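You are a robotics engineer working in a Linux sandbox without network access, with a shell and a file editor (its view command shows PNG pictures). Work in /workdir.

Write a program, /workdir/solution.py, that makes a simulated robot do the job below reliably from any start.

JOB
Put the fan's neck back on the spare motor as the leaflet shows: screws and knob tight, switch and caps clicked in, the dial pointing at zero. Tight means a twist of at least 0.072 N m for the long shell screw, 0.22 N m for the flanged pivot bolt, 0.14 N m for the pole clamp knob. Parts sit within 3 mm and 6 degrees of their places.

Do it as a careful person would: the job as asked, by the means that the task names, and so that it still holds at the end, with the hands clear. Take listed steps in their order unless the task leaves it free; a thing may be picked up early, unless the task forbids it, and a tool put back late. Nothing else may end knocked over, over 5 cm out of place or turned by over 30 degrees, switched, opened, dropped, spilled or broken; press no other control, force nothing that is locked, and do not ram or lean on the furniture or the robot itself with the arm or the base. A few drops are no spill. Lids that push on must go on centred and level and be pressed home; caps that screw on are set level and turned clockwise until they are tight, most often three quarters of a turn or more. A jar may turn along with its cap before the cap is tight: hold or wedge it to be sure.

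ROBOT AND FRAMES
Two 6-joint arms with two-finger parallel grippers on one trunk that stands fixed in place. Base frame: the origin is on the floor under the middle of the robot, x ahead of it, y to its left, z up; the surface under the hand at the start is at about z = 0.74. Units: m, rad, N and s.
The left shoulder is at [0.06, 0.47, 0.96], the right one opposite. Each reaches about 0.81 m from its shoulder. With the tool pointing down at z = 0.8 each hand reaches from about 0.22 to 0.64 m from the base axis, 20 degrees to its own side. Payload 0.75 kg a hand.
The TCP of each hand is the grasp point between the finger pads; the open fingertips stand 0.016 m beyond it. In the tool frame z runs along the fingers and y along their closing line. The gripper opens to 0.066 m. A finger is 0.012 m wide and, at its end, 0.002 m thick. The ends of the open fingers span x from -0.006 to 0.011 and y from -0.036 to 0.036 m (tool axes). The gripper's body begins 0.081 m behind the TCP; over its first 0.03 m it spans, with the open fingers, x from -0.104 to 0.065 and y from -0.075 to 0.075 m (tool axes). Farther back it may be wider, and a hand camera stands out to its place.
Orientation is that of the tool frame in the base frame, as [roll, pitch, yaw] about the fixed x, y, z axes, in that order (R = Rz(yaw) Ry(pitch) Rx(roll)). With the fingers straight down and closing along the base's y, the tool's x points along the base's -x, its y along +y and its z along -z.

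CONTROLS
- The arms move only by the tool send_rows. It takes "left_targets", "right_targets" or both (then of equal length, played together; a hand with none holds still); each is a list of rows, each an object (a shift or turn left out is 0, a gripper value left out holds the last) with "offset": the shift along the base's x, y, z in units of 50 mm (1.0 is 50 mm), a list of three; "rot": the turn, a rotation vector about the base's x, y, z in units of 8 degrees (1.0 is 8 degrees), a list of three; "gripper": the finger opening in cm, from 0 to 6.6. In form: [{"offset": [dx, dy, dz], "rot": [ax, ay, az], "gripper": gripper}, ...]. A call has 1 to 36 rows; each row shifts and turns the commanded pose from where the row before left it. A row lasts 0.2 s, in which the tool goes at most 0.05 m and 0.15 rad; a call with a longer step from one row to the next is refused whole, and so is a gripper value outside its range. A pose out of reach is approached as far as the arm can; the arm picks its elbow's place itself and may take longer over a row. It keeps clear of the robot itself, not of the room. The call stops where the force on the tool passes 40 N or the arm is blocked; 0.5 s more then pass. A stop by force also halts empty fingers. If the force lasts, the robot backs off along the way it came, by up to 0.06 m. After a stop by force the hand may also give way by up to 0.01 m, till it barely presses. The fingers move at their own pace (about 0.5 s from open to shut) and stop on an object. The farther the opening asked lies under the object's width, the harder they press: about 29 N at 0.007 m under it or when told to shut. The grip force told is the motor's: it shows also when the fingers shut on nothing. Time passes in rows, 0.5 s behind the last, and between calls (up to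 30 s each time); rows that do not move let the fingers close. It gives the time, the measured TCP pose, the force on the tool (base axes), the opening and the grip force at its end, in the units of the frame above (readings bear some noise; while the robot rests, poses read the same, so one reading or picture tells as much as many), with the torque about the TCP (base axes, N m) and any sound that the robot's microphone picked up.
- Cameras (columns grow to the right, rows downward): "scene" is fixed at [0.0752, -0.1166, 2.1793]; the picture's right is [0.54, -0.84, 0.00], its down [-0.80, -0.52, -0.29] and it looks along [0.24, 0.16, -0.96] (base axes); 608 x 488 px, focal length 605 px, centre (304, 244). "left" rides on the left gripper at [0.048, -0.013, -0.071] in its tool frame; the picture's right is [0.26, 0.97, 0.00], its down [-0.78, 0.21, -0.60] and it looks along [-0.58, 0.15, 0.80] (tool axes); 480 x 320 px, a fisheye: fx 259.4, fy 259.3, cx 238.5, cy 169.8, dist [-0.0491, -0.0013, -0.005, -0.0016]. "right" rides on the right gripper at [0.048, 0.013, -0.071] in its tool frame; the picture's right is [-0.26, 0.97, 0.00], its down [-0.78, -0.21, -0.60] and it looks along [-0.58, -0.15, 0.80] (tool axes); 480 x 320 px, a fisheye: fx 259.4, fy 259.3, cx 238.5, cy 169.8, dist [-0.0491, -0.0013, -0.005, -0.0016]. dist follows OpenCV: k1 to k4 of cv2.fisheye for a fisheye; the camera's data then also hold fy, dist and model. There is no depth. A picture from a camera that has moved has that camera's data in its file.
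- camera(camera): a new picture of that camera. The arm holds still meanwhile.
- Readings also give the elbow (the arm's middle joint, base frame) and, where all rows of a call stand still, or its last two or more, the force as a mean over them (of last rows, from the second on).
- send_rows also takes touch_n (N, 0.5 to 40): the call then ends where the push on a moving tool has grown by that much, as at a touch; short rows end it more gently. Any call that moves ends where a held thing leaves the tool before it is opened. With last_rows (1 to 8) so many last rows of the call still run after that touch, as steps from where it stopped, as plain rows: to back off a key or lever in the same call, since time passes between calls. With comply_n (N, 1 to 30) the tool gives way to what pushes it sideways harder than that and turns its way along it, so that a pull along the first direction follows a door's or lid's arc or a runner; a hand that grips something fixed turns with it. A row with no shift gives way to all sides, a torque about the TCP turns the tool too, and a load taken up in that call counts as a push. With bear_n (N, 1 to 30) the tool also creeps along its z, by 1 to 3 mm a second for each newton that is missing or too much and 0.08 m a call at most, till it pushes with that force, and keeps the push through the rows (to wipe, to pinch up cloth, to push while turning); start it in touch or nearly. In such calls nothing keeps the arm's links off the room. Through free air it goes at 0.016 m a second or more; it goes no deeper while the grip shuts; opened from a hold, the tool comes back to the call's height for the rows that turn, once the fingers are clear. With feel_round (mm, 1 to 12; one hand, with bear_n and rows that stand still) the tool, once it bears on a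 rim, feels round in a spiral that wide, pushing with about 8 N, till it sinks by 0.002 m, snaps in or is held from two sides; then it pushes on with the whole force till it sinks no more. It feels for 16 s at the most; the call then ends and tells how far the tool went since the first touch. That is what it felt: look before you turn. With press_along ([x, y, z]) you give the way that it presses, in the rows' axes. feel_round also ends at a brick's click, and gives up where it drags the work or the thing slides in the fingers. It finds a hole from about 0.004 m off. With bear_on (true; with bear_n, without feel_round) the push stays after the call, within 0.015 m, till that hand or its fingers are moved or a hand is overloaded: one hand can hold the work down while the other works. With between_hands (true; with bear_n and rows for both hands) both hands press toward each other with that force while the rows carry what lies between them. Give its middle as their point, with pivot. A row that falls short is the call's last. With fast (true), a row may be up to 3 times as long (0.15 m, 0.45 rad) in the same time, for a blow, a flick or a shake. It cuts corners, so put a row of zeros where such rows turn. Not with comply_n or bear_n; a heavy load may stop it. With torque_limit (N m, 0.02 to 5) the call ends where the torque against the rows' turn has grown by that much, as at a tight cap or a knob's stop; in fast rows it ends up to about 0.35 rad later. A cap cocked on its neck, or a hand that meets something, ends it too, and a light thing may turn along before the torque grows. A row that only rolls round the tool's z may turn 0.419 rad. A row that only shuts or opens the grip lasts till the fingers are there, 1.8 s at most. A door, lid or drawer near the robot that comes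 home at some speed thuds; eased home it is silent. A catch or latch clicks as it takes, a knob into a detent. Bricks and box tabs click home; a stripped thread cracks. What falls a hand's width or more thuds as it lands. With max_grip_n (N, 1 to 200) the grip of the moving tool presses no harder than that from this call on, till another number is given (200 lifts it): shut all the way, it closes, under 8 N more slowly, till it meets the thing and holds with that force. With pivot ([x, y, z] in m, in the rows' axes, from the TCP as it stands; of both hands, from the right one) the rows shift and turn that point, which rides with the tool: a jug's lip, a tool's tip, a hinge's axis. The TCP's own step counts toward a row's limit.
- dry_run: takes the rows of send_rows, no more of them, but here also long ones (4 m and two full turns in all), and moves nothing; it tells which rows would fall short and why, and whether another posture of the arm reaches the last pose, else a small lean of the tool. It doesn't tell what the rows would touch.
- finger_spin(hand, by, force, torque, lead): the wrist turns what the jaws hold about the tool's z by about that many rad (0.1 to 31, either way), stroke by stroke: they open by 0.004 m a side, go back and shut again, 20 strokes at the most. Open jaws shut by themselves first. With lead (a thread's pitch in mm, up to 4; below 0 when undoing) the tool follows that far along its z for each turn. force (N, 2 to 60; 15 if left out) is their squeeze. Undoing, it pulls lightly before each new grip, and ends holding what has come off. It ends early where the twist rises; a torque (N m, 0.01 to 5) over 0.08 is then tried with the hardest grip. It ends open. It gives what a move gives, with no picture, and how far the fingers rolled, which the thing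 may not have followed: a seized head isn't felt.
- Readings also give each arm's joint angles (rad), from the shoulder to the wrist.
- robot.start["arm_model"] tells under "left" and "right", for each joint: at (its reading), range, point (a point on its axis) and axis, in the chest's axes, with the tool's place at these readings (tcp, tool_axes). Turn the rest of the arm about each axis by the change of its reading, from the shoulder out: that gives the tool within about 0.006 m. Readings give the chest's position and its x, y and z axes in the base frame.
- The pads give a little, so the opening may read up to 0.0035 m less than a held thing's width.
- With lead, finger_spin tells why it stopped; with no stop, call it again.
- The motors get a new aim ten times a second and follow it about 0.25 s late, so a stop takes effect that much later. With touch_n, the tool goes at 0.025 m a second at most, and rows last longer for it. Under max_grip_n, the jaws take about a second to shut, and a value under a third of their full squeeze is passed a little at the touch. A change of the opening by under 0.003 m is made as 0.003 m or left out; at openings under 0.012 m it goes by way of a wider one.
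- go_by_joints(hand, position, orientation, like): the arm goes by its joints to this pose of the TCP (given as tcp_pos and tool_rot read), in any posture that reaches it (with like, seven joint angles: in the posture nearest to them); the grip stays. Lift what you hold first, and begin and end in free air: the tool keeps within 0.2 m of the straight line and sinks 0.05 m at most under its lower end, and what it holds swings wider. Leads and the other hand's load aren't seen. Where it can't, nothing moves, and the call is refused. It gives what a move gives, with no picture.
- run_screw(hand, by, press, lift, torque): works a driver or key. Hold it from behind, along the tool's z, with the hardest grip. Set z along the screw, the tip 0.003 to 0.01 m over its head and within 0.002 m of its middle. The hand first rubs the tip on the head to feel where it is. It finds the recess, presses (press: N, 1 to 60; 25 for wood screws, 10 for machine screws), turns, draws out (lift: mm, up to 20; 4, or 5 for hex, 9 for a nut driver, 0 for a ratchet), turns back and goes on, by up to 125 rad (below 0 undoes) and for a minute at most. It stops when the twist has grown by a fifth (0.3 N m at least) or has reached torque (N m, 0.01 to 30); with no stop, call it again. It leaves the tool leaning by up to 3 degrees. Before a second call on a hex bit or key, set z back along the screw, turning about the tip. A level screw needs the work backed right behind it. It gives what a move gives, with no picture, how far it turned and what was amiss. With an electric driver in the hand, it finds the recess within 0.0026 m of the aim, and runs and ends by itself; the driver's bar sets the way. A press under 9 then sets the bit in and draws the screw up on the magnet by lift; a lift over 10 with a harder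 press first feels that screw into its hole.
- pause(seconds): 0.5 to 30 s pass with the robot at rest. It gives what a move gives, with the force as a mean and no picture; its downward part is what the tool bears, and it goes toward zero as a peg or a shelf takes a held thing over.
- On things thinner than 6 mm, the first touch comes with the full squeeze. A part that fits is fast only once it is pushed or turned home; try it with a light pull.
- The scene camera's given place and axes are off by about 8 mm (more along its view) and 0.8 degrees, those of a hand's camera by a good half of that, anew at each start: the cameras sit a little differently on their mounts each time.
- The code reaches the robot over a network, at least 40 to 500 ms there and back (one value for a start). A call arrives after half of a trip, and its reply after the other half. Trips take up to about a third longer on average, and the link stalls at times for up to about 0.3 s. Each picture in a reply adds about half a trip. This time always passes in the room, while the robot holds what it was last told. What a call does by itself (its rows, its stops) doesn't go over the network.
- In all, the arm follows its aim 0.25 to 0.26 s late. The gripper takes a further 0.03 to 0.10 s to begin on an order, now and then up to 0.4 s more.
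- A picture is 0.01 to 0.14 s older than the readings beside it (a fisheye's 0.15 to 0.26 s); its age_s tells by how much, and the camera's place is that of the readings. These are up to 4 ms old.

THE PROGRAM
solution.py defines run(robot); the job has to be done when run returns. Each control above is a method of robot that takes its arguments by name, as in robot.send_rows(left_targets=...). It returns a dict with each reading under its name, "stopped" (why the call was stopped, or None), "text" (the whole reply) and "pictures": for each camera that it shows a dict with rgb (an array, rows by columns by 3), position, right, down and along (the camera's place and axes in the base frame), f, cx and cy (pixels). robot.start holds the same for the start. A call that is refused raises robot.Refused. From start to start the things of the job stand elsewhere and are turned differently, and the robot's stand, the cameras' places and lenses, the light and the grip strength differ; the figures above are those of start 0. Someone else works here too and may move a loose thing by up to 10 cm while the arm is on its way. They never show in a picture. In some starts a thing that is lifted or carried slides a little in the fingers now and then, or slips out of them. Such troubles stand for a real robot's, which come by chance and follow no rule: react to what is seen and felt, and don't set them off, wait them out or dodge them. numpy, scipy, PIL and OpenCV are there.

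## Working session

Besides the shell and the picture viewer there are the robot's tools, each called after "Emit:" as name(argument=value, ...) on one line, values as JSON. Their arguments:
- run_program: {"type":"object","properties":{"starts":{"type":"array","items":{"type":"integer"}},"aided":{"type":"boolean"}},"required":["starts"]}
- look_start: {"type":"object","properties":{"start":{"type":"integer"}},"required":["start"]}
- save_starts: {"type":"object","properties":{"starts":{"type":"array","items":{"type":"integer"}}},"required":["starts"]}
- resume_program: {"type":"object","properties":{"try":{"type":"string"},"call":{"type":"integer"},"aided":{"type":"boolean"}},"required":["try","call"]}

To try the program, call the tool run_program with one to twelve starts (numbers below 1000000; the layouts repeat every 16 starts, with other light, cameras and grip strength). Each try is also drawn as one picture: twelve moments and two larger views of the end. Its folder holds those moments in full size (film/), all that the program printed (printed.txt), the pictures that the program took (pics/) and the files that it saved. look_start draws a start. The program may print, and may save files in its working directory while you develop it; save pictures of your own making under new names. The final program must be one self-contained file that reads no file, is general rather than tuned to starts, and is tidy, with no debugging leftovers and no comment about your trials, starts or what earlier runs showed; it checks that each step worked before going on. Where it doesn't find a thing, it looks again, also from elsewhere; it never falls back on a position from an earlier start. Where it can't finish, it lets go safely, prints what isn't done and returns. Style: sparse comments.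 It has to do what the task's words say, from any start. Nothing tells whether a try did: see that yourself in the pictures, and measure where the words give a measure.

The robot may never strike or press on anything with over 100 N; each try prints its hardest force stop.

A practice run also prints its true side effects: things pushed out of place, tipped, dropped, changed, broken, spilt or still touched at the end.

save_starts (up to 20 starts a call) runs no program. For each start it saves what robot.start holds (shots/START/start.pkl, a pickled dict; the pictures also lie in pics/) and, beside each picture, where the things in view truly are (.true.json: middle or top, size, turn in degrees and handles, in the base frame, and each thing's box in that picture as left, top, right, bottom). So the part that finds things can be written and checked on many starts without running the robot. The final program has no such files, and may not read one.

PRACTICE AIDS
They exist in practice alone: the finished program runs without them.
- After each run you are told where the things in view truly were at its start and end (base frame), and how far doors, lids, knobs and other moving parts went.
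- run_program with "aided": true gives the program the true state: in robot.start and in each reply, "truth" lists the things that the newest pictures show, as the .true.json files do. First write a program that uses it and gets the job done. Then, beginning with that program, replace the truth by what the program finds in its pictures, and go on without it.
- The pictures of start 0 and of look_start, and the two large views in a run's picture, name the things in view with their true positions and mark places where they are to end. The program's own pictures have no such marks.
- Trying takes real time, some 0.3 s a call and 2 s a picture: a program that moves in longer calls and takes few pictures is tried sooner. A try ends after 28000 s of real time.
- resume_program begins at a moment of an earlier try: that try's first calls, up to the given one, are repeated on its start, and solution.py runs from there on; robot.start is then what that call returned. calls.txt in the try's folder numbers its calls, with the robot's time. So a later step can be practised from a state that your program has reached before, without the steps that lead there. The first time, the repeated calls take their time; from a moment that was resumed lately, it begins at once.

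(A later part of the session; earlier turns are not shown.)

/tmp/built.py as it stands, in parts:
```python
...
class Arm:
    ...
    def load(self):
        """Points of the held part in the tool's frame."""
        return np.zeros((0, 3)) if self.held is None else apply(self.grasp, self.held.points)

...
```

Emit:
run_program(starts=[628,617,618,619,622,623,625])

```text
start 628: the program ran to its end; ended at 1696 s after 1273 calls; force stops 0; side effects: none; picture: runs/064_start628/film.png
truly, at the start (base frame, m): toothed tilt ring middle [0.348, -0.101, 0.744], turned -146.0 degrees; lower neck shell middle [0.429, 0.473, 0.757], turned 18.0 degrees; black capacitor middle [0.302, 0.246, 0.755], turned -19.0 degrees; orange terminal block middle [0.466, -0.066, 0.752], turned -158.0 degrees; black pole sleeve middle [0.285, 0.352, 0.756], turned -16.0 degrees; upper neck shell middle [0.46, 0.652, 0.758], turned 91.0 degrees; red fibre washer middle [0.329, -0.028, 0.742], turned -75.0 degrees; rotary speed switch middle [0.483, 0.164, 0.754], turned -4.0 degrees; flanged pivot bolt middle [0.313, 0.07, 0.747], turned -145.0 degrees; grey pivot cap middle [0.411, 0.038, 0.747], turned 62.0 degrees; pointer dial middle [0.399, 0.107, 0.751], turned -79.0 degrees; rubber cord bush middle [0.532, 0.241, 0.749], turned -175.0 degrees; pole clamp knob middle [0.507, 0.113, 0.753], turned -10.0 degrees; yellow cross screwdriver middle [0.519, -0.025, 0.848], turned 83.0 degrees; new propeller middle [0.368, -0.416, 0.757], turned -40.0 degrees
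truly, at the end (base frame, m): 
Stopped: there is no way to take the cord bush. Not done: cord bush, pivot cap, clamp knob, dial.

start 617: the program ran to its end; ended at 2217 s after 1380 calls; force stops 0; side effects: none; picture: runs/064_start617/film.png
truly, at the start (base frame, m): toothed tilt ring middle [0.367, -0.167, 0.744], turned 95.0 degrees; lower neck shell middle [0.395, 0.461, 0.757], turned -82.0 degrees; black capacitor middle [0.578, 0.051, 0.755], turned -94.0 degrees; orange terminal block middle [0.487, -0.168, 0.752], turned -123.0 degrees; black pole sleeve middle [0.356, 0.361, 0.756], turned 88.0 degrees; upper neck shell middle [0.419, 0.655, 0.758], turned -67.0 degrees; red fibre washer middle [0.328, -0.03, 0.742], turned -77.0 degrees; rotary speed switch middle [0.438, 0.2, 0.754], turned 4.0 degrees; long shell screw middle [0.505, 0.108, 0.766], turned -90.0 degrees; long shell screw middle [0.505, 0.08, 0.766], turned -90.0 degrees; flanged pivot bolt middle [0.264, -0.096, 0.747], turned 158.0 degrees; grey pivot cap middle [0.296, 0.083, 0.747], turned 63.0 degrees; pointer dial middle [0.425, 0.108, 0.751], turned -66.0 degrees; rubber cord bush middle [0.477, 0.011, 0.749], turned -108.0 degrees; pole clamp knob middle [0.578, -0.035, 0.753], turned 175.0 degrees; yellow cross screwdriver middle [0.469, -0.075, 0.848], turned 83.0 degrees
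truly, at the end (base frame, m): toothed tilt ring middle [0.46, 0.28, 0.802], turned 156.0 degrees; lower neck shell middle [0.379, 0.28, 0.803], turned -90.0 degrees; black pole sleeve middle [0.315, 0.28, 0.816], turned -90.0 degrees; upper neck shell middle [0.359, 0.28, 0.834], turned -91.0 degrees; long shell screw middle [0.388, 0.245, 0.827], turned -86.0 degrees; grey pivot cap middle [0.46, 0.28, 0.823], turned 122.0 degrees; pointer dial middle [0.388, 0.28, 0.858], turned -93.0 degrees; rubber cord bush middle [0.417, 0.279, 0.856], turned -4.0 degrees; pole clamp knob middle [0.308, 0.28, 0.85], turned -42.0 degrees; new propeller middle [0.318, -0.466, 0.757], turned -40.0 degrees; cracked propeller middle [0.409, -0.779, 0.874], turned -70.0 degrees; small rear guard middle [0.415, -0.77, 0.855], turned -90.0 degrees; black guard pin middle [0.532, -0.77, 0.876], turned -90.0 degrees; leaflet middle [0.68, 0.602, 0.873], turned -100.0 degrees
The neck is on the motor.

start 618: the program ran to its end; ended at 2216 s after 1628 calls; force stops 0; side effects: none; picture: runs/064_start618/film.png
truly, at the start (base frame, m): toothed tilt ring middle [0.445, -0.339, 0.744], turned 69.0 degrees; lower neck shell middle [0.355, 0.249, 0.757], turned 26.0 degrees; black capacitor middle [0.615, -0.196, 0.755], turned 129.0 degrees; orange terminal block middle [0.478, -0.075, 0.752], turned 114.0 degrees; black pole sleeve middle [0.635, -0.059, 0.756], turned 90.0 degrees; upper neck shell middle [0.431, 0.461, 0.758], turned 110.0 degrees; red fibre washer middle [0.267, -0.186, 0.742], turned -80.0 degrees; rotary speed switch middle [0.467, -0.017, 0.754], turned -23.0 degrees; flanged pivot bolt middle [0.324, -0.081, 0.747], turned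 3.0 degrees; grey pivot cap middle [0.323, -0.328, 0.747], turned 98.0 degrees; pointer dial middle [0.467, -0.172, 0.751], turned -6.0 degrees; rubber cord bush middle [0.417, -0.097, 0.749], turned -174.0 degrees; pole clamp knob middle [0.596, -0.257, 0.753], turned 165.0 degrees; yellow cross screwdriver middle [0.519, -0.275, 0.848], turned 83.0 degrees
truly, at the end (base frame, m): toothed tilt ring middle [0.511, 0.08, 0.802], turned -28.0 degrees; lower neck shell middle [0.429, 0.081, 0.803], turned -91.0 degrees; upper neck shell middle [0.408, 0.081, 0.834], turned -91.0 degrees; long shell screw middle [0.439, 0.116, 0.827], turned -41.0 degrees; grey pivot cap middle [0.51, 0.08, 0.823], turned -158.0 degrees; pointer dial middle [0.438, 0.081, 0.858], turned -92.0 degrees; rubber cord bush middle [0.466, 0.08, 0.856], turned -136.0 degrees; pole clamp knob middle [0.357, 0.082, 0.85], turned 122.0 degrees; new propeller middle [0.368, -0.666, 0.757], turned -40.0 degrees; yellow cross screwdriver middle [0.519, -0.273, 0.848], turned 71.0 degrees; leaflet middle [0.674, 0.445, 0.873], turned -82.0 degrees; black guard pin middle [0.391, -0.86, 0.876], turned -90.0 degrees
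The neck is on the motor.

start 619: the program ran to its end; ended at 1979 s after 1540 calls; force stops 0; side effects: none; picture: runs/064_start619/film.png
truly, at the start (base frame, m): toothed tilt ring middle [0.48, -0.148, 0.744], turned 77.0 degrees; lower neck shell middle [0.579, 0.463, 0.757], turned 180.0 degrees; black capacitor middle [0.44, 0.468, 0.755], turned -3.0 degrees; orange terminal block middle [0.471, 0.213, 0.752], turned -41.0 degrees; black pole sleeve middle [0.334, -0.083, 0.756], turned 46.0 degrees; upper neck shell middle [0.424, 0.646, 0.758], turned 12.0 degrees; red fibre washer middle [0.352, -0.013, 0.742], turned -76.0 degrees; rotary speed switch middle [0.478, 0.143, 0.754], turned 128.0 degrees; flanged pivot bolt middle [0.305, 0.044, 0.747], turned 63.0 degrees; grey pivot cap middle [0.276, 0.044, 0.747], turned -110.0 degrees; pointer dial middle [0.473, 0.058, 0.751], turned 1.0 degrees; rubber cord bush middle [0.347, 0.178, 0.755], turned -87.0 degrees; pole clamp knob middle [0.467, -0.021, 0.753], turned -137.0 degrees; yellow cross screwdriver middle [0.519, -0.075, 0.848], turned 83.0 degrees; new propeller middle [0.368, -0.466, 0.757], turned -40.0 degrees
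truly, at the end (base frame, m): toothed tilt ring middle [0.51, 0.28, 0.802], turned 168.0 degrees; lower neck shell middle [0.429, 0.28, 0.803], turned -91.0 degrees; upper neck shell middle [0.409, 0.28, 0.834], turned -91.0 degrees; rotary speed switch middle [0.438, 0.28, 0.827], turned -91.0 degrees; long shell screw middle [0.439, 0.315, 0.827], turned -133.0 degrees; grey pivot cap middle [0.51, 0.28, 0.823], turned -49.0 degrees; pointer dial middle [0.438, 0.28, 0.858], turned -91.0 degrees; rubber cord bush middle [0.467, 0.279, 0.856], turned -78.0 degrees; pole clamp knob middle [0.358, 0.281, 0.85], turned 48.0 degrees; black guard pin middle [0.391, -0.66, 0.876], turned -90.0 degrees; new propeller middle [0.368, -0.466, 0.757], turned -40.0 degrees; cracked propeller middle [0.458, -0.779, 0.874], turned -70.0 degrees; small rear guard middle [0.465, -0.77, 0.855], turned -90.0 degrees; small guard nut middle [0.455, -0.77, 0.842], turned -90.0 degrees; black guard pin middle [0.392, -0.88, 0.876], turned -90.0 degrees
The neck is on the motor.

start 622: the program ran to its end; ended at 2498 s after 1590 calls; force stops 0; side effects: none; picture: runs/064_start622/film.png
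truly, at the start (base frame, m): toothed tilt ring middle [0.347, -0.323, 0.744], turned 141.0 degrees; lower neck shell middle [0.423, 0.301, 0.757], turned 161.0 degrees; black capacitor middle [0.568, 0.009, 0.755], turned 92.0 degrees; orange terminal block middle [0.289, 0.163, 0.752], turned 127.0 degrees; black pole sleeve middle [0.448, -0.385, 0.756], turned 113.0 degrees; upper neck shell middle [0.472, 0.559, 0.758], turned -120.0 degrees; red fibre washer middle [0.443, -0.14, 0.742], turned -83.0 degrees; rotary speed switch middle [0.473, 0.048, 0.754], turned -173.0 degrees; flanged pivot bolt middle [0.405, -0.259, 0.747], turned -166.0 degrees; grey pivot cap middle [0.268, -0.076, 0.747], turned -19.0 degrees; pointer dial middle [0.424, -0.085, 0.751], turned -84.0 degrees; rubber cord bush middle [0.519, 0.004, 0.749], turned 130.0 degrees; pole clamp knob middle [0.65, -0.16, 0.753], turned 57.0 degrees; yellow cross screwdriver middle [0.519, -0.225, 0.848], turned 83.0 degrees
truly, at the end (base frame, m): toothed tilt ring middle [0.509, 0.13, 0.802], turned -115.0 degrees; lower neck shell middle [0.429, 0.132, 0.803], turned -91.0 degrees; upper neck shell middle [0.409, 0.132, 0.834], turned -91.0 degrees; long shell screw middle [0.438, 0.166, 0.827], turned -148.0 degrees; grey pivot cap middle [0.51, 0.13, 0.823], turned 42.0 degrees; pointer dial middle [0.438, 0.131, 0.858], turned -92.0 degrees; rubber cord bush middle [0.467, 0.131, 0.856], turned 131.0 degrees; pole clamp knob middle [0.358, 0.133, 0.85], turned 140.0 degrees; new propeller middle [0.368, -0.616, 0.757], turned -40.0 degrees; yellow cross screwdriver middle [0.521, -0.226, 0.848], turned 93.0 degrees; black guard pin middle [0.391, -0.81, 0.876], turned -90.0 degrees
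The neck is on the motor.

start 623: the program ran to its end; ended at 2077 s after 1422 calls; force stops 0; side effects: none; picture: runs/064_start623/film.png
truly, at the start (base frame, m): toothed tilt ring middle [0.386, -0.28, 0.744], turned -112.0 degrees; lower neck shell middle [0.445, 0.368, 0.757], turned -53.0 degrees; black capacitor middle [0.381, 0.058, 0.755], turned 163.0 degrees; orange terminal block middle [0.383, -0.027, 0.752], turned 95.0 degrees; black pole sleeve middle [0.26, 0.284, 0.756], turned -175.0 degrees; upper neck shell middle [0.329, 0.558, 0.758], turned 104.0 degrees; red fibre washer middle [0.307, -0.085, 0.742], turned -62.0 degrees; rotary speed switch middle [0.451, 0.046, 0.754], turned -146.0 degrees; grey pivot cap middle [0.367, -0.108, 0.747], turned 79.0 degrees; pointer dial middle [0.428, -0.107, 0.751], turned -122.0 degrees; rubber cord bush middle [0.29, 0.116, 0.749], turned -1.0 degrees; pole clamp knob middle [0.531, -0.16, 0.753], turned 46.0 degrees; yellow cross screwdriver middle [0.469, -0.175, 0.848], turned 83.0 degrees
truly, at the end (base frame, m): toothed tilt ring middle [0.46, 0.18, 0.802], turned -7.0 degrees; lower neck shell middle [0.379, 0.18, 0.803], turned -90.0 degrees; upper neck shell middle [0.359, 0.18, 0.834], turned -90.0 degrees; long shell screw middle [0.388, 0.215, 0.827], turned -109.0 degrees; grey pivot cap middle [0.46, 0.18, 0.823], turned 144.0 degrees; pointer dial middle [0.388, 0.18, 0.858], turned -90.0 degrees; rubber cord bush middle [0.417, 0.18, 0.856], turned 15.0 degrees; pole clamp knob middle [0.308, 0.18, 0.85], turned -14.0 degrees; new propeller middle [0.318, -0.566, 0.757], turned -40.0 degrees; black guard pin middle [0.341, -0.76, 0.876], turned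 -90.0 degrees; yellow cross screwdriver middle [0.469, -0.176, 0.848], turned 89.0 degrees; cracked propeller middle [0.408, -0.879, 0.874], turned -70.0 degrees; small rear guard middle [0.415, -0.87, 0.855], turned -90.0 degrees; small guard nut middle [0.405, -0.87, 0.842], turned -90.0 degrees
The neck is on the motor.

start 625: the program ran to its end; ended at 2011 s after 1468 calls; force stops 0; side effects: none; picture: runs/064_start625/film.png
truly, at the start (base frame, m): toothed tilt ring middle [0.448, -0.105, 0.744], turned -165.0 degrees; lower neck shell middle [0.401, 0.296, 0.757], turned -85.0 degrees; black capacitor middle [0.558, 0.041, 0.755], turned 132.0 degrees; orange terminal block middle [0.471, 0.212, 0.752], turned 23.0 degrees; black pole sleeve middle [0.307, 0.102, 0.756], turned -17.0 degrees; upper neck shell middle [0.347, 0.461, 0.758], turned 145.0 degrees; red fibre washer middle [0.292, -0.098, 0.742], turned -89.0 degrees; rotary speed switch middle [0.479, -0.04, 0.771], turned -48.0 degrees; flanged pivot bolt middle [0.35, -0.188, 0.747], turned -29.0 degrees; grey pivot cap middle [0.451, -0.181, 0.747], turned 91.0 degrees; pointer dial middle [0.366, -0.121, 0.751], turned -176.0 degrees; rubber cord bush middle [0.457, 0.024, 0.749], turned -122.0 degrees; pole clamp knob middle [0.592, -0.212, 0.753], turned -6.0 degrees; yellow cross screwdriver middle [0.519, -0.225, 0.848], turned 83.0 degrees
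truly, at the end (base frame, m): toothed tilt ring middle [0.509, 0.13, 0.802], turned -75.0 degrees; lower neck shell middle [0.429, 0.131, 0.803], turned -91.0 degrees; upper neck shell middle [0.408, 0.132, 0.834], turned -91.0 degrees; long shell screw middle [0.438, 0.166, 0.827], turned -124.0 degrees; grey pivot cap middle [0.51, 0.13, 0.823], turned 167.0 degrees; pointer dial middle [0.437, 0.131, 0.858], turned -91.0 degrees; rubber cord bush middle [0.466, 0.131, 0.856], turned -119.0 degrees; pole clamp knob middle [0.357, 0.133, 0.85], turned -46.0 degrees; new propeller middle [0.368, -0.616, 0.757], turned -40.0 degrees; yellow cross screwdriver middle [0.519, -0.226, 0.848], turned 87.0 degrees; black guard pin middle [0.391, -0.81, 0.876], turned -90.0 degrees; leaflet middle [0.663, 0.468, 0.873], turned -89.0 degrees
The neck is on the motor.
```

```bash
cd /workdir; ls runs/064_start628; ls runs/064_start628/pics | grep png | wc -l; ls runs/064_start628/pics | grep png | tail -30 | tr '\n' ' '; cat dev/sheet.py; cat dev/q23.py; tail -40 runs/064_start628/calls.txt | cut -c1-140
```

```text
calls.txt
film
film.png
pics
printed.txt
solution.py
141
652_left.png 656_left.png 658_left.png 680_left.png 685_left.png 750_right.png 773_right.png 776_right.png 779_left.png 784_left.png 790_left.png 794_left.png 819_left.png 822_left.png 834_left.png 869_left.png 872_left.png 875_right.png 892_right.png 897_right.png 913_right.png 918_left.png 928_left.png 931_left.png 953_left.png 957_left.png 966_left.png 969_left.png 988_left.png 992_left.png import sys,glob,cv2,numpy as np,os
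run,lo,hi=sys.argv[1],int(sys.argv[2]),int(sys.argv[3]); n=int(sys.argv[4]) if sys.argv[4:] else 6; w=1680//n
f=sorted((int(os.path.basename(x).split('_')[0]),x) for x in glob.glob('/workdir/runs/%s/pics/*.png'%run)+glob.glob('/workdir/runs/%s/pics/*.jpg'%run)); ims=[]
for i,x in f:
    if lo<=i<=hi:
        im=cv2.resize(cv2.imread(x)[::-1,::-1],(w,w*2//3),interpolation=cv2.INTER_AREA); cv2.putText(im,os.path.basename(x)[:-4],(3,14),0,0.5,(0,255,0),1); ims.append(im)
while len(ims)%n: ims.append(ims[0]*0)
cv2.imwrite('/tmp/a.png',np.vstack([np.hstack(ims[i:i+n]) for i in range(0,len(ims),n)]))
from q9 import *
import lib
def pics(job,run,lo,hi,width=WIDEST):
    out=[]
    for i,f in sorted((int(os.path.basename(x).split('_')[0]),x) for x in glob.glob('/workdir/runs/%s/pics/*.png'%run)):
        if lo<=i<=hi and 'scene' not in f:
            d=json.load(open(f[:-3]+'json')); d['rgb']=cv2.imread(f)[...,::-1]; p=Picture(d); arm=job.arms['right' in f]
            p.q,p.width,p.arm,p.id=arm.nominal_joints(p.T@inv(arm.mount)),width,arm,i; arm.place(p); out.append(p)
    return out
if __name__=='__main__':
    job=load('062_start612','surveyed'); sw=job.parts['switch']; truth=sw.T.copy()
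    def note(what,*a):
        if what=='found':
            for w,p,fit,views in sorted(a[0],key=lambda f:-f[0]):
                if p is sw and norm((fit.T-truth)[:3,3])<0.04: print('   worth %.2f score %.2f n %d'%(w,fit.score,fit.count),'z',fit.T[:3,2].round(1),[v.id for v in views])
    lib.note=note
    for hi in (75,79,91,104):
        P=pics(job,'061_start612',1,hi); print('up to',hi)
        for k,p in job.parts.items():
            if k not in SCREW_HOLES: p.T,p.last_seen=None,[]
        low,high,_=job.patch(apply(job.bench.T,[-0.08,-0.15,0]),0.75); job.locate(P,low,high); print({k:(p.T is not None,p.sure) for k,p in job.parts.items() if not p.sure or p.T is None})
1227 1622.7 s go_by_joints
1228 1622.8 s camera
1229 1625.5 s send_rows
1230 1627.0 s send_rows
1231 1627.8 s send_rows
1232 1633.4 s send_rows
1233 1634.3 s go_by_joints
1234 1634.4 s camera
1235 1636.4 s send_rows
1236 1637.2 s go_by_joints
1237 1637.3 s camera
1238 1640.9 s send_rows
1239 1641.7 s go_by_joints
1240 1641.8 s camera
1241 1644.6 s send_rows
1242 1646.0 s send_rows
1243 1646.8 s send_rows
1244 1654.3 s send_rows
1245 1655.1 s go_by_joints
1246 1655.2 s camera
1247 1659.2 s send_rows
1248 1660.0 s go_by_joints
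1249 1660.2 s camera
1250 1667.1 s send_rows
1251 1668.0 s go_by_joints
1252 1668.1 s camera
1253 1670.7 s send_rows
1254 1672.1 s send_rows
1255 1673.0 s send_rows
1256 1678.7 s send_rows
1257 1679.5 s go_by_joints
1258 1679.7 s camera
1259 1682.0 s send_rows
1260 1682.8 s go_by_joints
1261 1682.9 s camera
1262 1688.5 s send_rows
1263 1689.3 s go_by_joints
1264 1689.5 s camera
1265 1694.7 s send_rows
1266 1695.5 s go_by_joints
```

View /workdir/runs/064_start628/film.png

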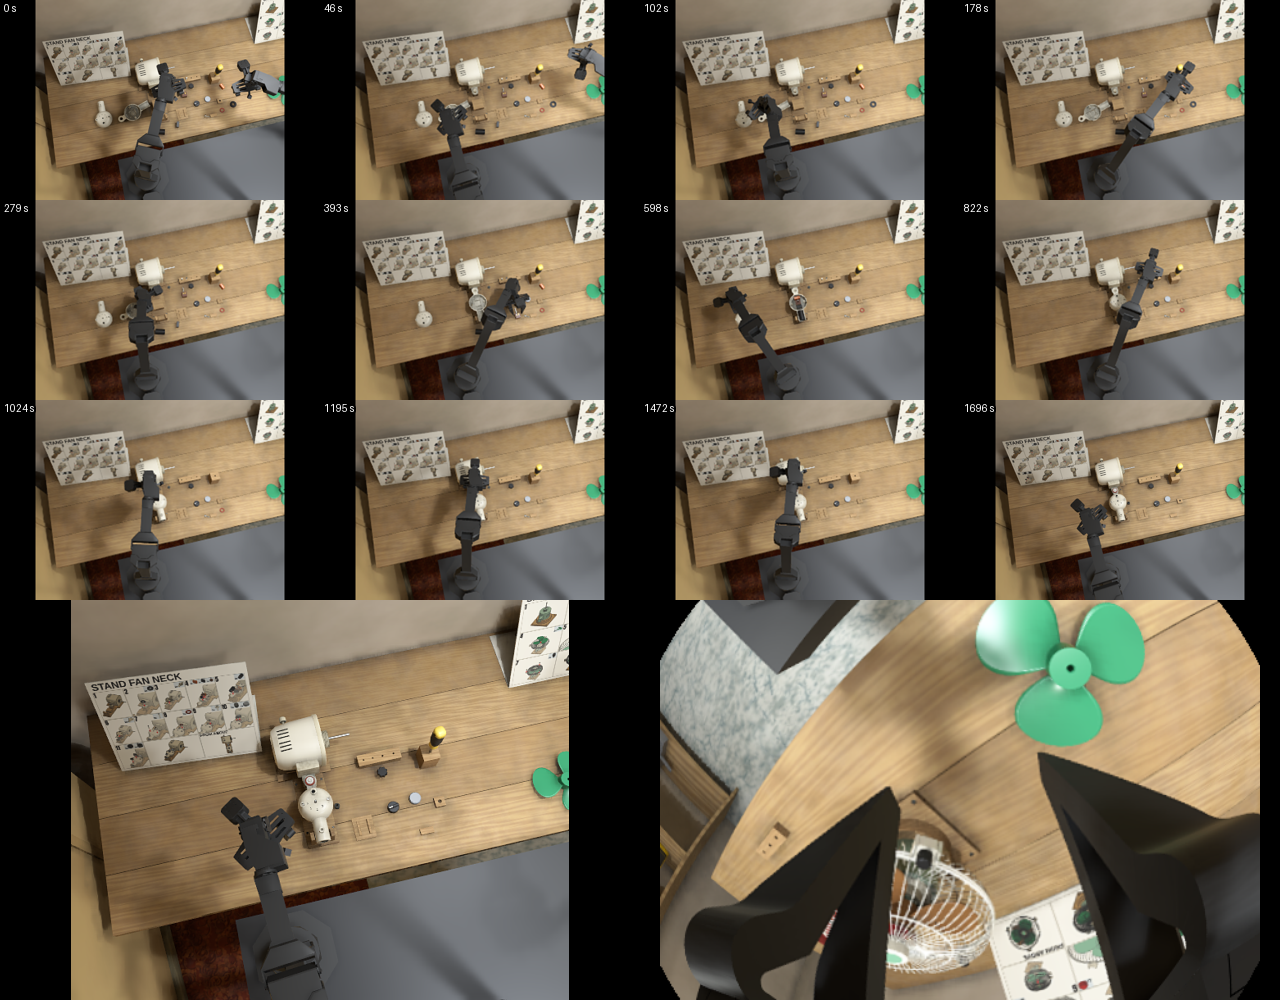

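```bash
cd /workdir; cat src/f_room.py
```

```text
# ---------------------------------------------------------------- finding a way

FAR = 40 * MM
# The joints' way straight up from a place.
RISE = np.array([0, -1, 0, 0, 1, 0])


def lattice(low, high, step):
    """Points on the table, rows along x and columns along y."""
    x, y = np.meshgrid(np.arange(low[0], high[0], step), np.arange(low[1], high[1], step), indexing="ij")
    return np.stack([x, y, np.full(x.shape, TABLE)], -1)


Take = collections.namedtuple("Take", "cost arm grip tool opening", defaults=[None] * 4)


class Room:
    """What stands where, and which moves keep clear of it."""

    def __init__(self, robot):
        self.robot = robot
        self.arms = [Arm(robot, "left"), Arm(robot, "right")]
        fixtures = cradle_shape() + stands_shape()
        self.wood = fixtures + Shape([box(*TOP, (-20, 0))])
        self.bench = Thing(fixtures + motor_shape() + surroundings_shape())
        self.leaflet = Thing(leaflet_shape())
        self.trunk = Thing(Shape([box((-150, 182), 1260, (700, 832))]), np.eye(4))
        self.parts = make_parts()
        self.driver = Part("screwdriver", driver_shape(), 4, BLACK, pinch(109, 27), (87,))
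        self.hand, self.wobble, self.busy = hand_shape(), wobble_shape(), self.arms[0]
        self.random = np.random.default_rng(0)

    def things(self, *but):
        """All that stands round the busy hand, among it the other hand if that holds something out."""
        but += (self.busy.held,)
        known = (self.bench, self.leaflet, self.trunk, self.driver, *self.parts.values())
        found = [(self.wobble if p is self.driver else p.shape, p.T) for p in known if p.T is not None and p not in but]
        return found + [(self.hand, arm.tool) for arm in self.arms if arm.held is not None and arm is not self.busy]

    def free_arms(self):
        return [arm for arm in self.arms if arm.held is None]

    def distance(self, points, things, limit=FAR):
        """From points to the nearest of the things, up to a limit."""
        flat = points.reshape(-1, 3)
        out = np.full(len(flat), limit)
        for shape, T in things:
            ids = np.flatnonzero(((flat - apply(T, shape.middle)) ** 2).sum(1) < (shape.radius + limit) ** 2)
            local = apply(inv(T), flat[ids])
            close = (local.max(0, initial=-9) > shape.lows - limit) & (local.min(0, initial=9) < shape.highs + limit)
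            for i in np.flatnonzero(close.all(1)):
                near = ((local > shape.lows[i] - limit) & (local < shape.highs[i] + limit)).all(1)
                if near.any():
                    out[ids[near]] = np.minimum(out[ids[near]], shape.solids[i].distance(local[near]))
        return out.reshape(points.shape[:-1])

    def clearance(self, arm, q, opening, things, load=None, enough=10 * MM):
        """The least room to spare around the hand, the forearm and a load, for a stack of joint values."""
        elbow, wrist, tool = (arm.base(arm.errors) @ T for T in arm.chain(q + arm.errors[6:12]))
        local = HAND[:, :3] + HAND[:, 3:4] * EY * (np.zeros(len(q)) + opening)[:, None, None]
        local[..., 1] *= -np.sign(arm.shoulder[1])
        needs = HAND[:, 4]
        if load is not None:
            local, needs = np.concatenate([local, np.tile(load, (len(q), 1, 1))], 1), np.r_[needs, np.zeros(len(load))]
        points = local @ tool[:, :3, :3].transpose(0, 2, 1) + tool[:, None, :3, 3]
        forearm = wrist[:, None, :3, 3] + np.linspace(0, 0.7, 7)[:, None] * (elbow - wrist)[:, None, :3, 3]
        points, needs = np.concatenate([points, forearm], 1), np.r_[needs, np.linspace(41, 52, 7) * MM]
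        spare = np.minimum((points[..., 2] - TABLE - needs + 4 * np.maximum(points[..., 2] - TABLE - needs, 0)).min(1), enough)
        for group in (needs < 11 * MM, needs >= 11 * MM):
            gaps = self.distance(points[:, group], things, needs[group].max() + enough) - needs[group]
            spare = np.minimum(spare, gaps.min(1))
        return spare

    def effort(self, arm, tools, openings, things, sloping=14, least=0.0, lift=35 * MM):
        """A cost for each tool pose; infinite where the hand can't come down to it or its jaws slope too much."""
        cost = np.full(len(tools), np.inf)
        tilt, slope = np.arccos(np.clip(-tools[:, 2, 2], -1, 1)) / DEG, np.abs(tools[:, 2, 1]) / (sloping * DEG)
        ids = np.flatnonzero((tilt < 63) & (slope < 1))
        q, above = arm.joints(tools[ids]), arm.joints(lifted(tools[ids], lift))
        stretch = np.maximum(arm.stretch(q), arm.stretch(above))
        cost[ids] = ((tilt[ids] / 32) ** 2 + 5 * slope[ids] ** 2 + 0.03 * q[:, 5] ** 2 + np.exp((0.2 - q[:, 4]) / 0.12)
                     + 2 * np.exp((stretch - REACH) / (8 * MM)))
        ok = arm.allows(q) & arm.allows(above) & (np.abs(q[:, 5]) < 2.9) & (stretch < REACH - 3 * MM)
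        for joints, weight in ((q, 0.6), (above, 0.4)):
            if ok.any():
                spare = self.clearance(arm, joints[ok], (np.zeros(len(tools)) + openings)[ids[ok]], things, enough=5 * MM)
                cost[ids[ok]] += weight * (1 - spare / (5 * MM)) ** 2 + np.minimum(spare / MM, 0) ** 2
                ok[ok] = spare >= least
        cost[ids[~ok]] = np.inf
        return cost

    def grip_costs(self, part, poses, things, seated=False):
        """For each arm and each of a part's grips the least cost over equivalent poses, and the tool pose that has it."""
        tools, openings = np.concatenate(poses[:, None] @ part.grips), np.tile(part.widths, len(poses)) + (4 if seated else 9) * MM
        cost = np.array([self.effort(arm, tools, openings, things) for arm in self.arms]) + part.misgivings(tools)
        if seated and part.slender:
            cost += [arm.unsteadiness(arm.joints(tools)) for arm in self.arms]
        cost = cost.reshape(2, len(poses), -1)
        return cost.min(1) + part.dislikes / 2, tools[cost.argmin(1) * len(part.grips) + range(len(part.grips))]

    def snatch_costs(self, arm, part, pads, grips, changes, things):
        """Costs, tool poses and openings for grips that are skewed, sloped, pitched and shifted by shares of what they bear."""
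        skews, slopes, widths = changes[:, 0] * part.askews[grips] * DEG, changes[:, 1] * 30 * DEG, part.widths[grips]
        headings, aslant = np.arctan2(pads[:, 1, 1], pads[:, 0, 1]), np.arccos(np.cos(skews) * np.cos(slopes))
        tools = spun(2, headings + skews) @ spun(1, slopes) @ spun(2, -headings) @ pads @ spun(1, changes[:, 2] * 6 * DEG)
        tools[:, :3, 3] = pads[:, :3, 3] + (tools[:, :3, 0] * changes[:, 3:4] + tools[:, :3, 2] * changes[:, 4:]) * widths[:, None] / 4
        tools, openings = tools @ pose(-PAD), np.minimum((widths + 14 * MM * np.sin(aslant)) / np.cos(aslant) + 7 * MM, WIDEST)
        cost = self.effort(arm, tools, openings, [*things, (part.shape, part.T)], 32, -15 * MM)
        ok = np.isfinite(cost)
        cost += part.dislikes[grips] + part.misgivings(tools) + (skews / 0.45) ** 2 + 2 * (changes[:, 3:] ** 2).sum(1)
        cost[ok] += (np.maximum(widths[ok] - 40 * MM, 5 * MM) / part.bite(tools[ok], widths[ok])) ** 2
        ok = cost < cost.min() + 5
        if ok.any():
            cost[ok] += np.minimum((self.clearance(arm, arm.joints(tools[ok]), widths[ok], things, enough=1 * MM) / MM - 1) ** 2, 5)
        return cost, tools, openings

    def snatch(self, part, things, rounds=9, arms=None):
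        """The cheapest way found to take a part, be it askew or off its middle, which will do for moving it to a better place."""
        pads, best = (part.T @ part.turns)[:, None] @ part.grips @ pose(PAD), Take(25)
        upright = np.argwhere((pads[..., 2, 2] < -0.4) & (np.abs(pads[..., 2, 1]) < 0.14 + np.abs(pads[..., 2, 1]).min(0)))
        for arm in sorted(arms or self.free_arms(), key=lambda arm: norm(arm.shoulder - part.T[:3, 3])) if len(upright) else ():
            picks, changes = upright[:0], np.zeros((0, 5))
            for tries in range(rounds):
                if best.cost < 1.5 + 0.4 * tries:
                    break
                varied = np.repeat(changes, 20, 0) + self.random.normal(0, 0.12, (20 * len(changes), 5))
                picks = np.vstack([np.repeat(picks, 20, 0), self.random.choice(upright, 1500 if len(picks) or not tries else 20000)])
                changes = np.vstack([np.clip(varied, -1, 1), self.random.uniform(-1, 1, (len(picks) - len(varied), 5)) ** (1 if tries else 3)])
                cost, tools, openings = self.snatch_costs(arm, part, pads[tuple(picks.T)], picks[:, 1], changes, things)
                if cost.min() < best.cost:
                    best = Take(cost.min(), arm, *(values[cost.argmin()] for values in (picks[:, 1], tools, openings)))
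                kept = cost.argsort()[:min(np.isfinite(cost).sum(), 25)]
                picks, changes = picks[kept], changes[kept]
        return best if best.arm else Take(np.inf)

    def stops(self, part, seats, things, sides=(0, 0.07, -0.07, 0.22, -0.2)):
        """Ways to set a part down at roomy places: the equivalent poses, their grips' costs, and the cost from there to a seat."""
        front = apply(self.bench.T, EX * TOP[0][0] * MM)[0]
        points = lattice((max(front + 0.05, 0.26), -0.36), (0.48, 0.55), 0.01).reshape(-1, 3)
        room = self.distance(points + np.array([3, 60])[:, None, None] * MM * EZ, things, part.shape.radius + 32 * MM).min(0)
        stays = [(stay, 5 * abs(stay[2, 2] - part.resting(stay)[2, 2])) for stay in part.stays]
        if not any(part.same_side_up(part.T, stay) for stay in part.stays):
            stays.append((part.resting(part.T), 2))
        stops, dislikes = [], []
        for side in sides:
            spot = points[(5 * room - np.hypot(points[:, 0] - 0.32, points[:, 1] - side)).argmax()]
            room = room - (np.linalg.norm(points - spot, axis=1) < 0.045)
            for stay, dislike in stays:
                for yaw in np.arange(0, 360 / (part.fold if abs(stay[2, 2]) > 0.99 else 1), 45):
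                    T = turn(EZ, yaw) @ stay
                    stops.append(pose(spot - apply(T, part.shape.middle) * [1, 1, 0]) @ T @ part.turns)
                    dislikes.append(1 + dislike)
        there = np.array([self.grip_costs(part, poses, things)[0] for poses in stops])
        onward = self.grip_costs(part, seats, self.things(part), seated=True)[0]
        for _ in range(3):
            remaining = (there + onward).min((1, 2)) + dislikes
            onward = np.minimum(onward, (there + remaining[:, None, None]).min(0))
        return np.array(stops), there, remaining

    def route(self, part, seats):
        """How to take a part on its cheapest way to a seat, and the stops if it has to be set down between."""
        things, stops = self.things(part), None
        first, tools = self.grip_costs(part, part.T @ part.turns, things)
        total = first + self.grip_costs(part, seats, things, seated=True)[0]
        if total.min() > 1.5:
            stops = _, there, remaining = self.stops(part, seats, things)
            via = first + (there + remaining[:, None, None]).min(0)
            moved = remaining[[part.same_side_up(part.T, T) for T in stops[0][:, 0]]].min() + 2
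            if moved < min(via.min(), total.min()):
                take = self.snatch(part, things)
                if take.cost + moved < min(via.min(), total.min()):
                    return take, stops
            total, stops = (via, stops) if via.min() < total.min() else (total, None)
        side, grip = np.unravel_index(total.argmin(), total.shape)
        return Take(first[side, grip] if np.isfinite(total.min()) else np.inf, self.arms[side], grip,
                    tools[side, grip], part.widths[grip] + 7 * MM), stops

    def way(self, arm, goal, width):
        """A path to joint values over and round whatever stands between."""
        load, things = arm.load, self.things()
        ends = self.clearance(arm, np.array([arm.q, goal]), width, things, load, 25 * MM)
        ways = []
        for swing, rise in itertools.product((0, 0.3, -0.3), (0, 0.06, 0.12, 0.2, 0.3, 0.45, 0.6)):
            stops = [arm.q, *(np.clip(q + rise * (RISE + swing * np.eye(6)[0]), *arm.limits) for q in (arm.q, goal) if rise), goal]
            path = sum((arm.paced(a, b) for a, b in zip(stops, stops[1:])), [])
            fine = np.vstack([np.linspace(a, b, 2, endpoint=False) for a, b in zip([arm.q, *path], path)])
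            gone = np.r_[0, np.cumsum(np.abs(np.diff(fine, axis=0)) @ [0.5, 0.5, 0.35, 0.2, 0.2, 0.1])]
            wanted = np.minimum(np.minimum(ends[0] + gone / 5, ends[1] + (gone[-1] - gone) / 5), 25 * MM) - 3 * MM
            spare = self.clearance(arm, fine, width, things, load, 25 * MM)
            if spare.min() > min(ends.min(), 0) - 3 * MM:
                if (spare > wanted).all():
                    return path
                ways.append(((spare - wanted / 2).min() + spare.min(), path))
        if not ways:
            raise Trouble("there is no clear way")
        return max(ways, key=lambda way: way[0])[1]

    def travel(self, arm, goal, opening=None):
        self.busy = arm
        if opening is not None and opening < arm.width - 8 * MM:
            arm.grip(opening)
        arm.follow(self.way(arm, goal, max(arm.width, opening or 0)), opening, free=False)
        arm.nudge(np.zeros(6))
```

```bash
cd /workdir; ls runs/064_start628/pics | grep png | sort -n | tail -45 | tr '\n' ' '; ls runs/064_start628/film; python dev/sheet.py 064_start628 1130 1280 6; grep -n "camera" runs/064_start628/calls.txt | tail -42 | tr '\n' ';'
```

```text
872_left.png 875_right.png 892_right.png 897_right.png 913_right.png 918_left.png 928_left.png 931_left.png 953_left.png 957_left.png 966_left.png 969_left.png 988_left.png 992_left.png 1105_right.png 1125_right.png 1128_right.png 1131_left.png 1141_left.png 1146_left.png 1150_left.png 1178_left.png 1186_left.png 1214_left.png 1217_left.png 1220_right.png 1227_right.png 1232_right.png 1248_right.png 1255_left.png 1276_left.png 1279_left.png 1283_left.png 1289_left.png 1292_left.png 1295_left.png 1302_left.png 1305_left.png 1308_left.png 1314_left.png 1317_left.png 1320_left.png 1326_left.png 1329_left.png 1332_left.png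 00_0s.png
01_46s.png
02_102s.png
03_178s.png
04_279s.png
05_393s.png
06_598s.png
07_822s.png
08_1024s.png
09_1195s.png
10_1472s.png
11_1696s.png
838:838 1128.4 s camera;853:853 1147.1 s camera;858:858 1158.5 s camera;868:868 1168.2 s camera;871:871 1174.5 s camera;893:893 1194.5 s camera;896:896 1204.0 s camera;905:905 1212.3 s camera;908:908 1218.8 s camera;927:927 1236.3 s camera;931:931 1242.0 s camera;1042:1042 1389.1 s camera;1061:1061 1406.8 s camera;1064:1064 1411.1 s camera;1067:1067 1416.5 s camera;1077:1077 1427.4 s camera;1082:1082 1439.0 s camera;1086:1086 1442.5 s camera;1114:1114 1468.6 s camera;1121:1121 1474.4 s camera;1149:1149 1497.3 s camera;1152:1152 1502.5 s camera;1155:1155 1507.6 s camera;1161:1161 1514.7 s camera;1166:1166 1524.0 s camera;1182:1182 1543.7 s camera;1188:1188 1555.5 s camera;1209:1209 1588.5 s camera;1212:1212 1591.2 s camera;1216:1216 1603.7 s camera;1222:1222 1613.0 s camera;1225:1225 1615.5 s camera;1228:1228 1622.8 s camera;1234:1234 1634.4 s camera;1237:1237 1637.3 s camera;1240:1240 1641.8 s camera;1246:1246 1655.2 s camera;1249:1249 1660.2 s camera;1252:1252 1668.1 s camera;1258:1258 1679.7 s camera;1261:1261 1682.9 s camera;1264:1264 1689.5 s camera;
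```

View /tmp/a.png

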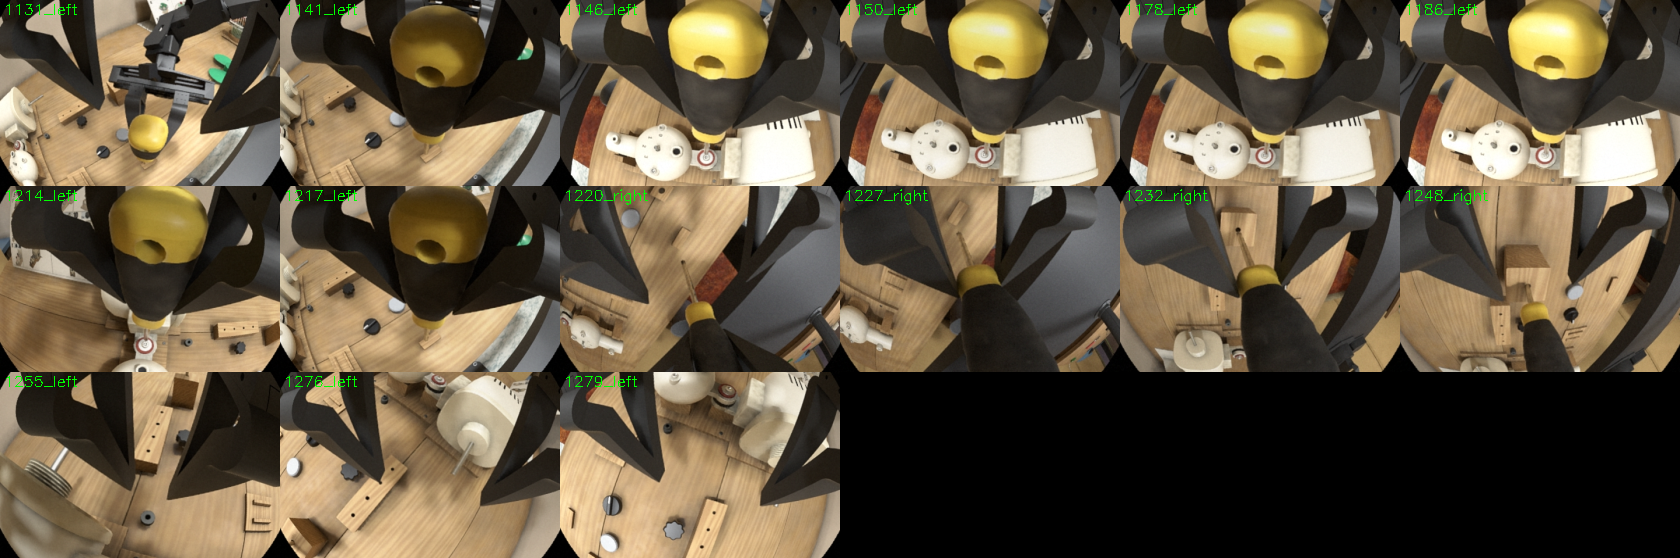

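```bash
cd /workdir; sed -n 1183,1213p runs/064_start628/calls.txt | cut -c1-120 | tr '\n' ';'; python - <<'EOF'
import cv2,numpy as np,json
ims=[]
for n in ('1255_left','1276_left','1279_left','1283_left','1289_left','1292_left','1295_left','1305_left','1332_left'):
    im=cv2.imread('/workdir/runs/064_start628/pics/%s.png'%n)[::-1,::-1].copy(); cv2.putText(im,n,(3,14),0,0.5,(0,255,0),1); ims.append(im)
    print(n,np.round(json.load(open('/workdir/runs/064_start628/pics/%s.json'%n))['position'],3))
cv2.imwrite('/tmp/a.png',np.vstack([np.hstack(ims[i:i+3]) for i in (0,3,6)]))
EOF
```

```text
1183 1548.1 s send_rows;1184 1548.9 s go_by_joints;1185 1550.0 s send_rows;1186 1554.6 s send_rows;1187 1555.4 s go_by_joints;1188 1555.5 s camera;1189 1557.5 s send_rows;1190 1558.7 s send_rows;1191 1559.8 s go_by_joints;1192 1560.7 s go_by_joints;1193 1561.5 s go_by_joints;1194 1562.3 s go_by_joints;1195 1563.1 s go_by_joints;1196 1564.0 s go_by_joints;1197 1564.8 s go_by_joints;1198 1565.6 s go_by_joints;1199 1566.5 s go_by_joints;1200 1567.3 s go_by_joints;1201 1568.1 s go_by_joints;1202 1569.2 s send_rows;1203 1570.2 s send_rows;1204 1573.0 s send_rows;1205 1574.1 s send_rows;1206 1583.6 s send_rows;1207 1587.6 s send_rows;1208 1588.4 s go_by_joints;1209 1588.5 s camera;1210 1590.3 s send_rows;1211 1591.1 s go_by_joints;1212 1591.2 s camera;1213 1599.2 s send_rows;1255_left [0.518 0.274 0.926]
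1276_left [0.578 0.074 0.99 ]
1279_left [0.484 0.144 0.986]
1283_left [0.426 0.235 1.006]
1289_left [0.423 0.187 0.983]
1292_left [0.532 0.172 0.995]
1295_left [0.318 0.166 0.904]
1305_left [0.464 0.392 0.994]
1332_left [0.44  0.122 0.969]
```

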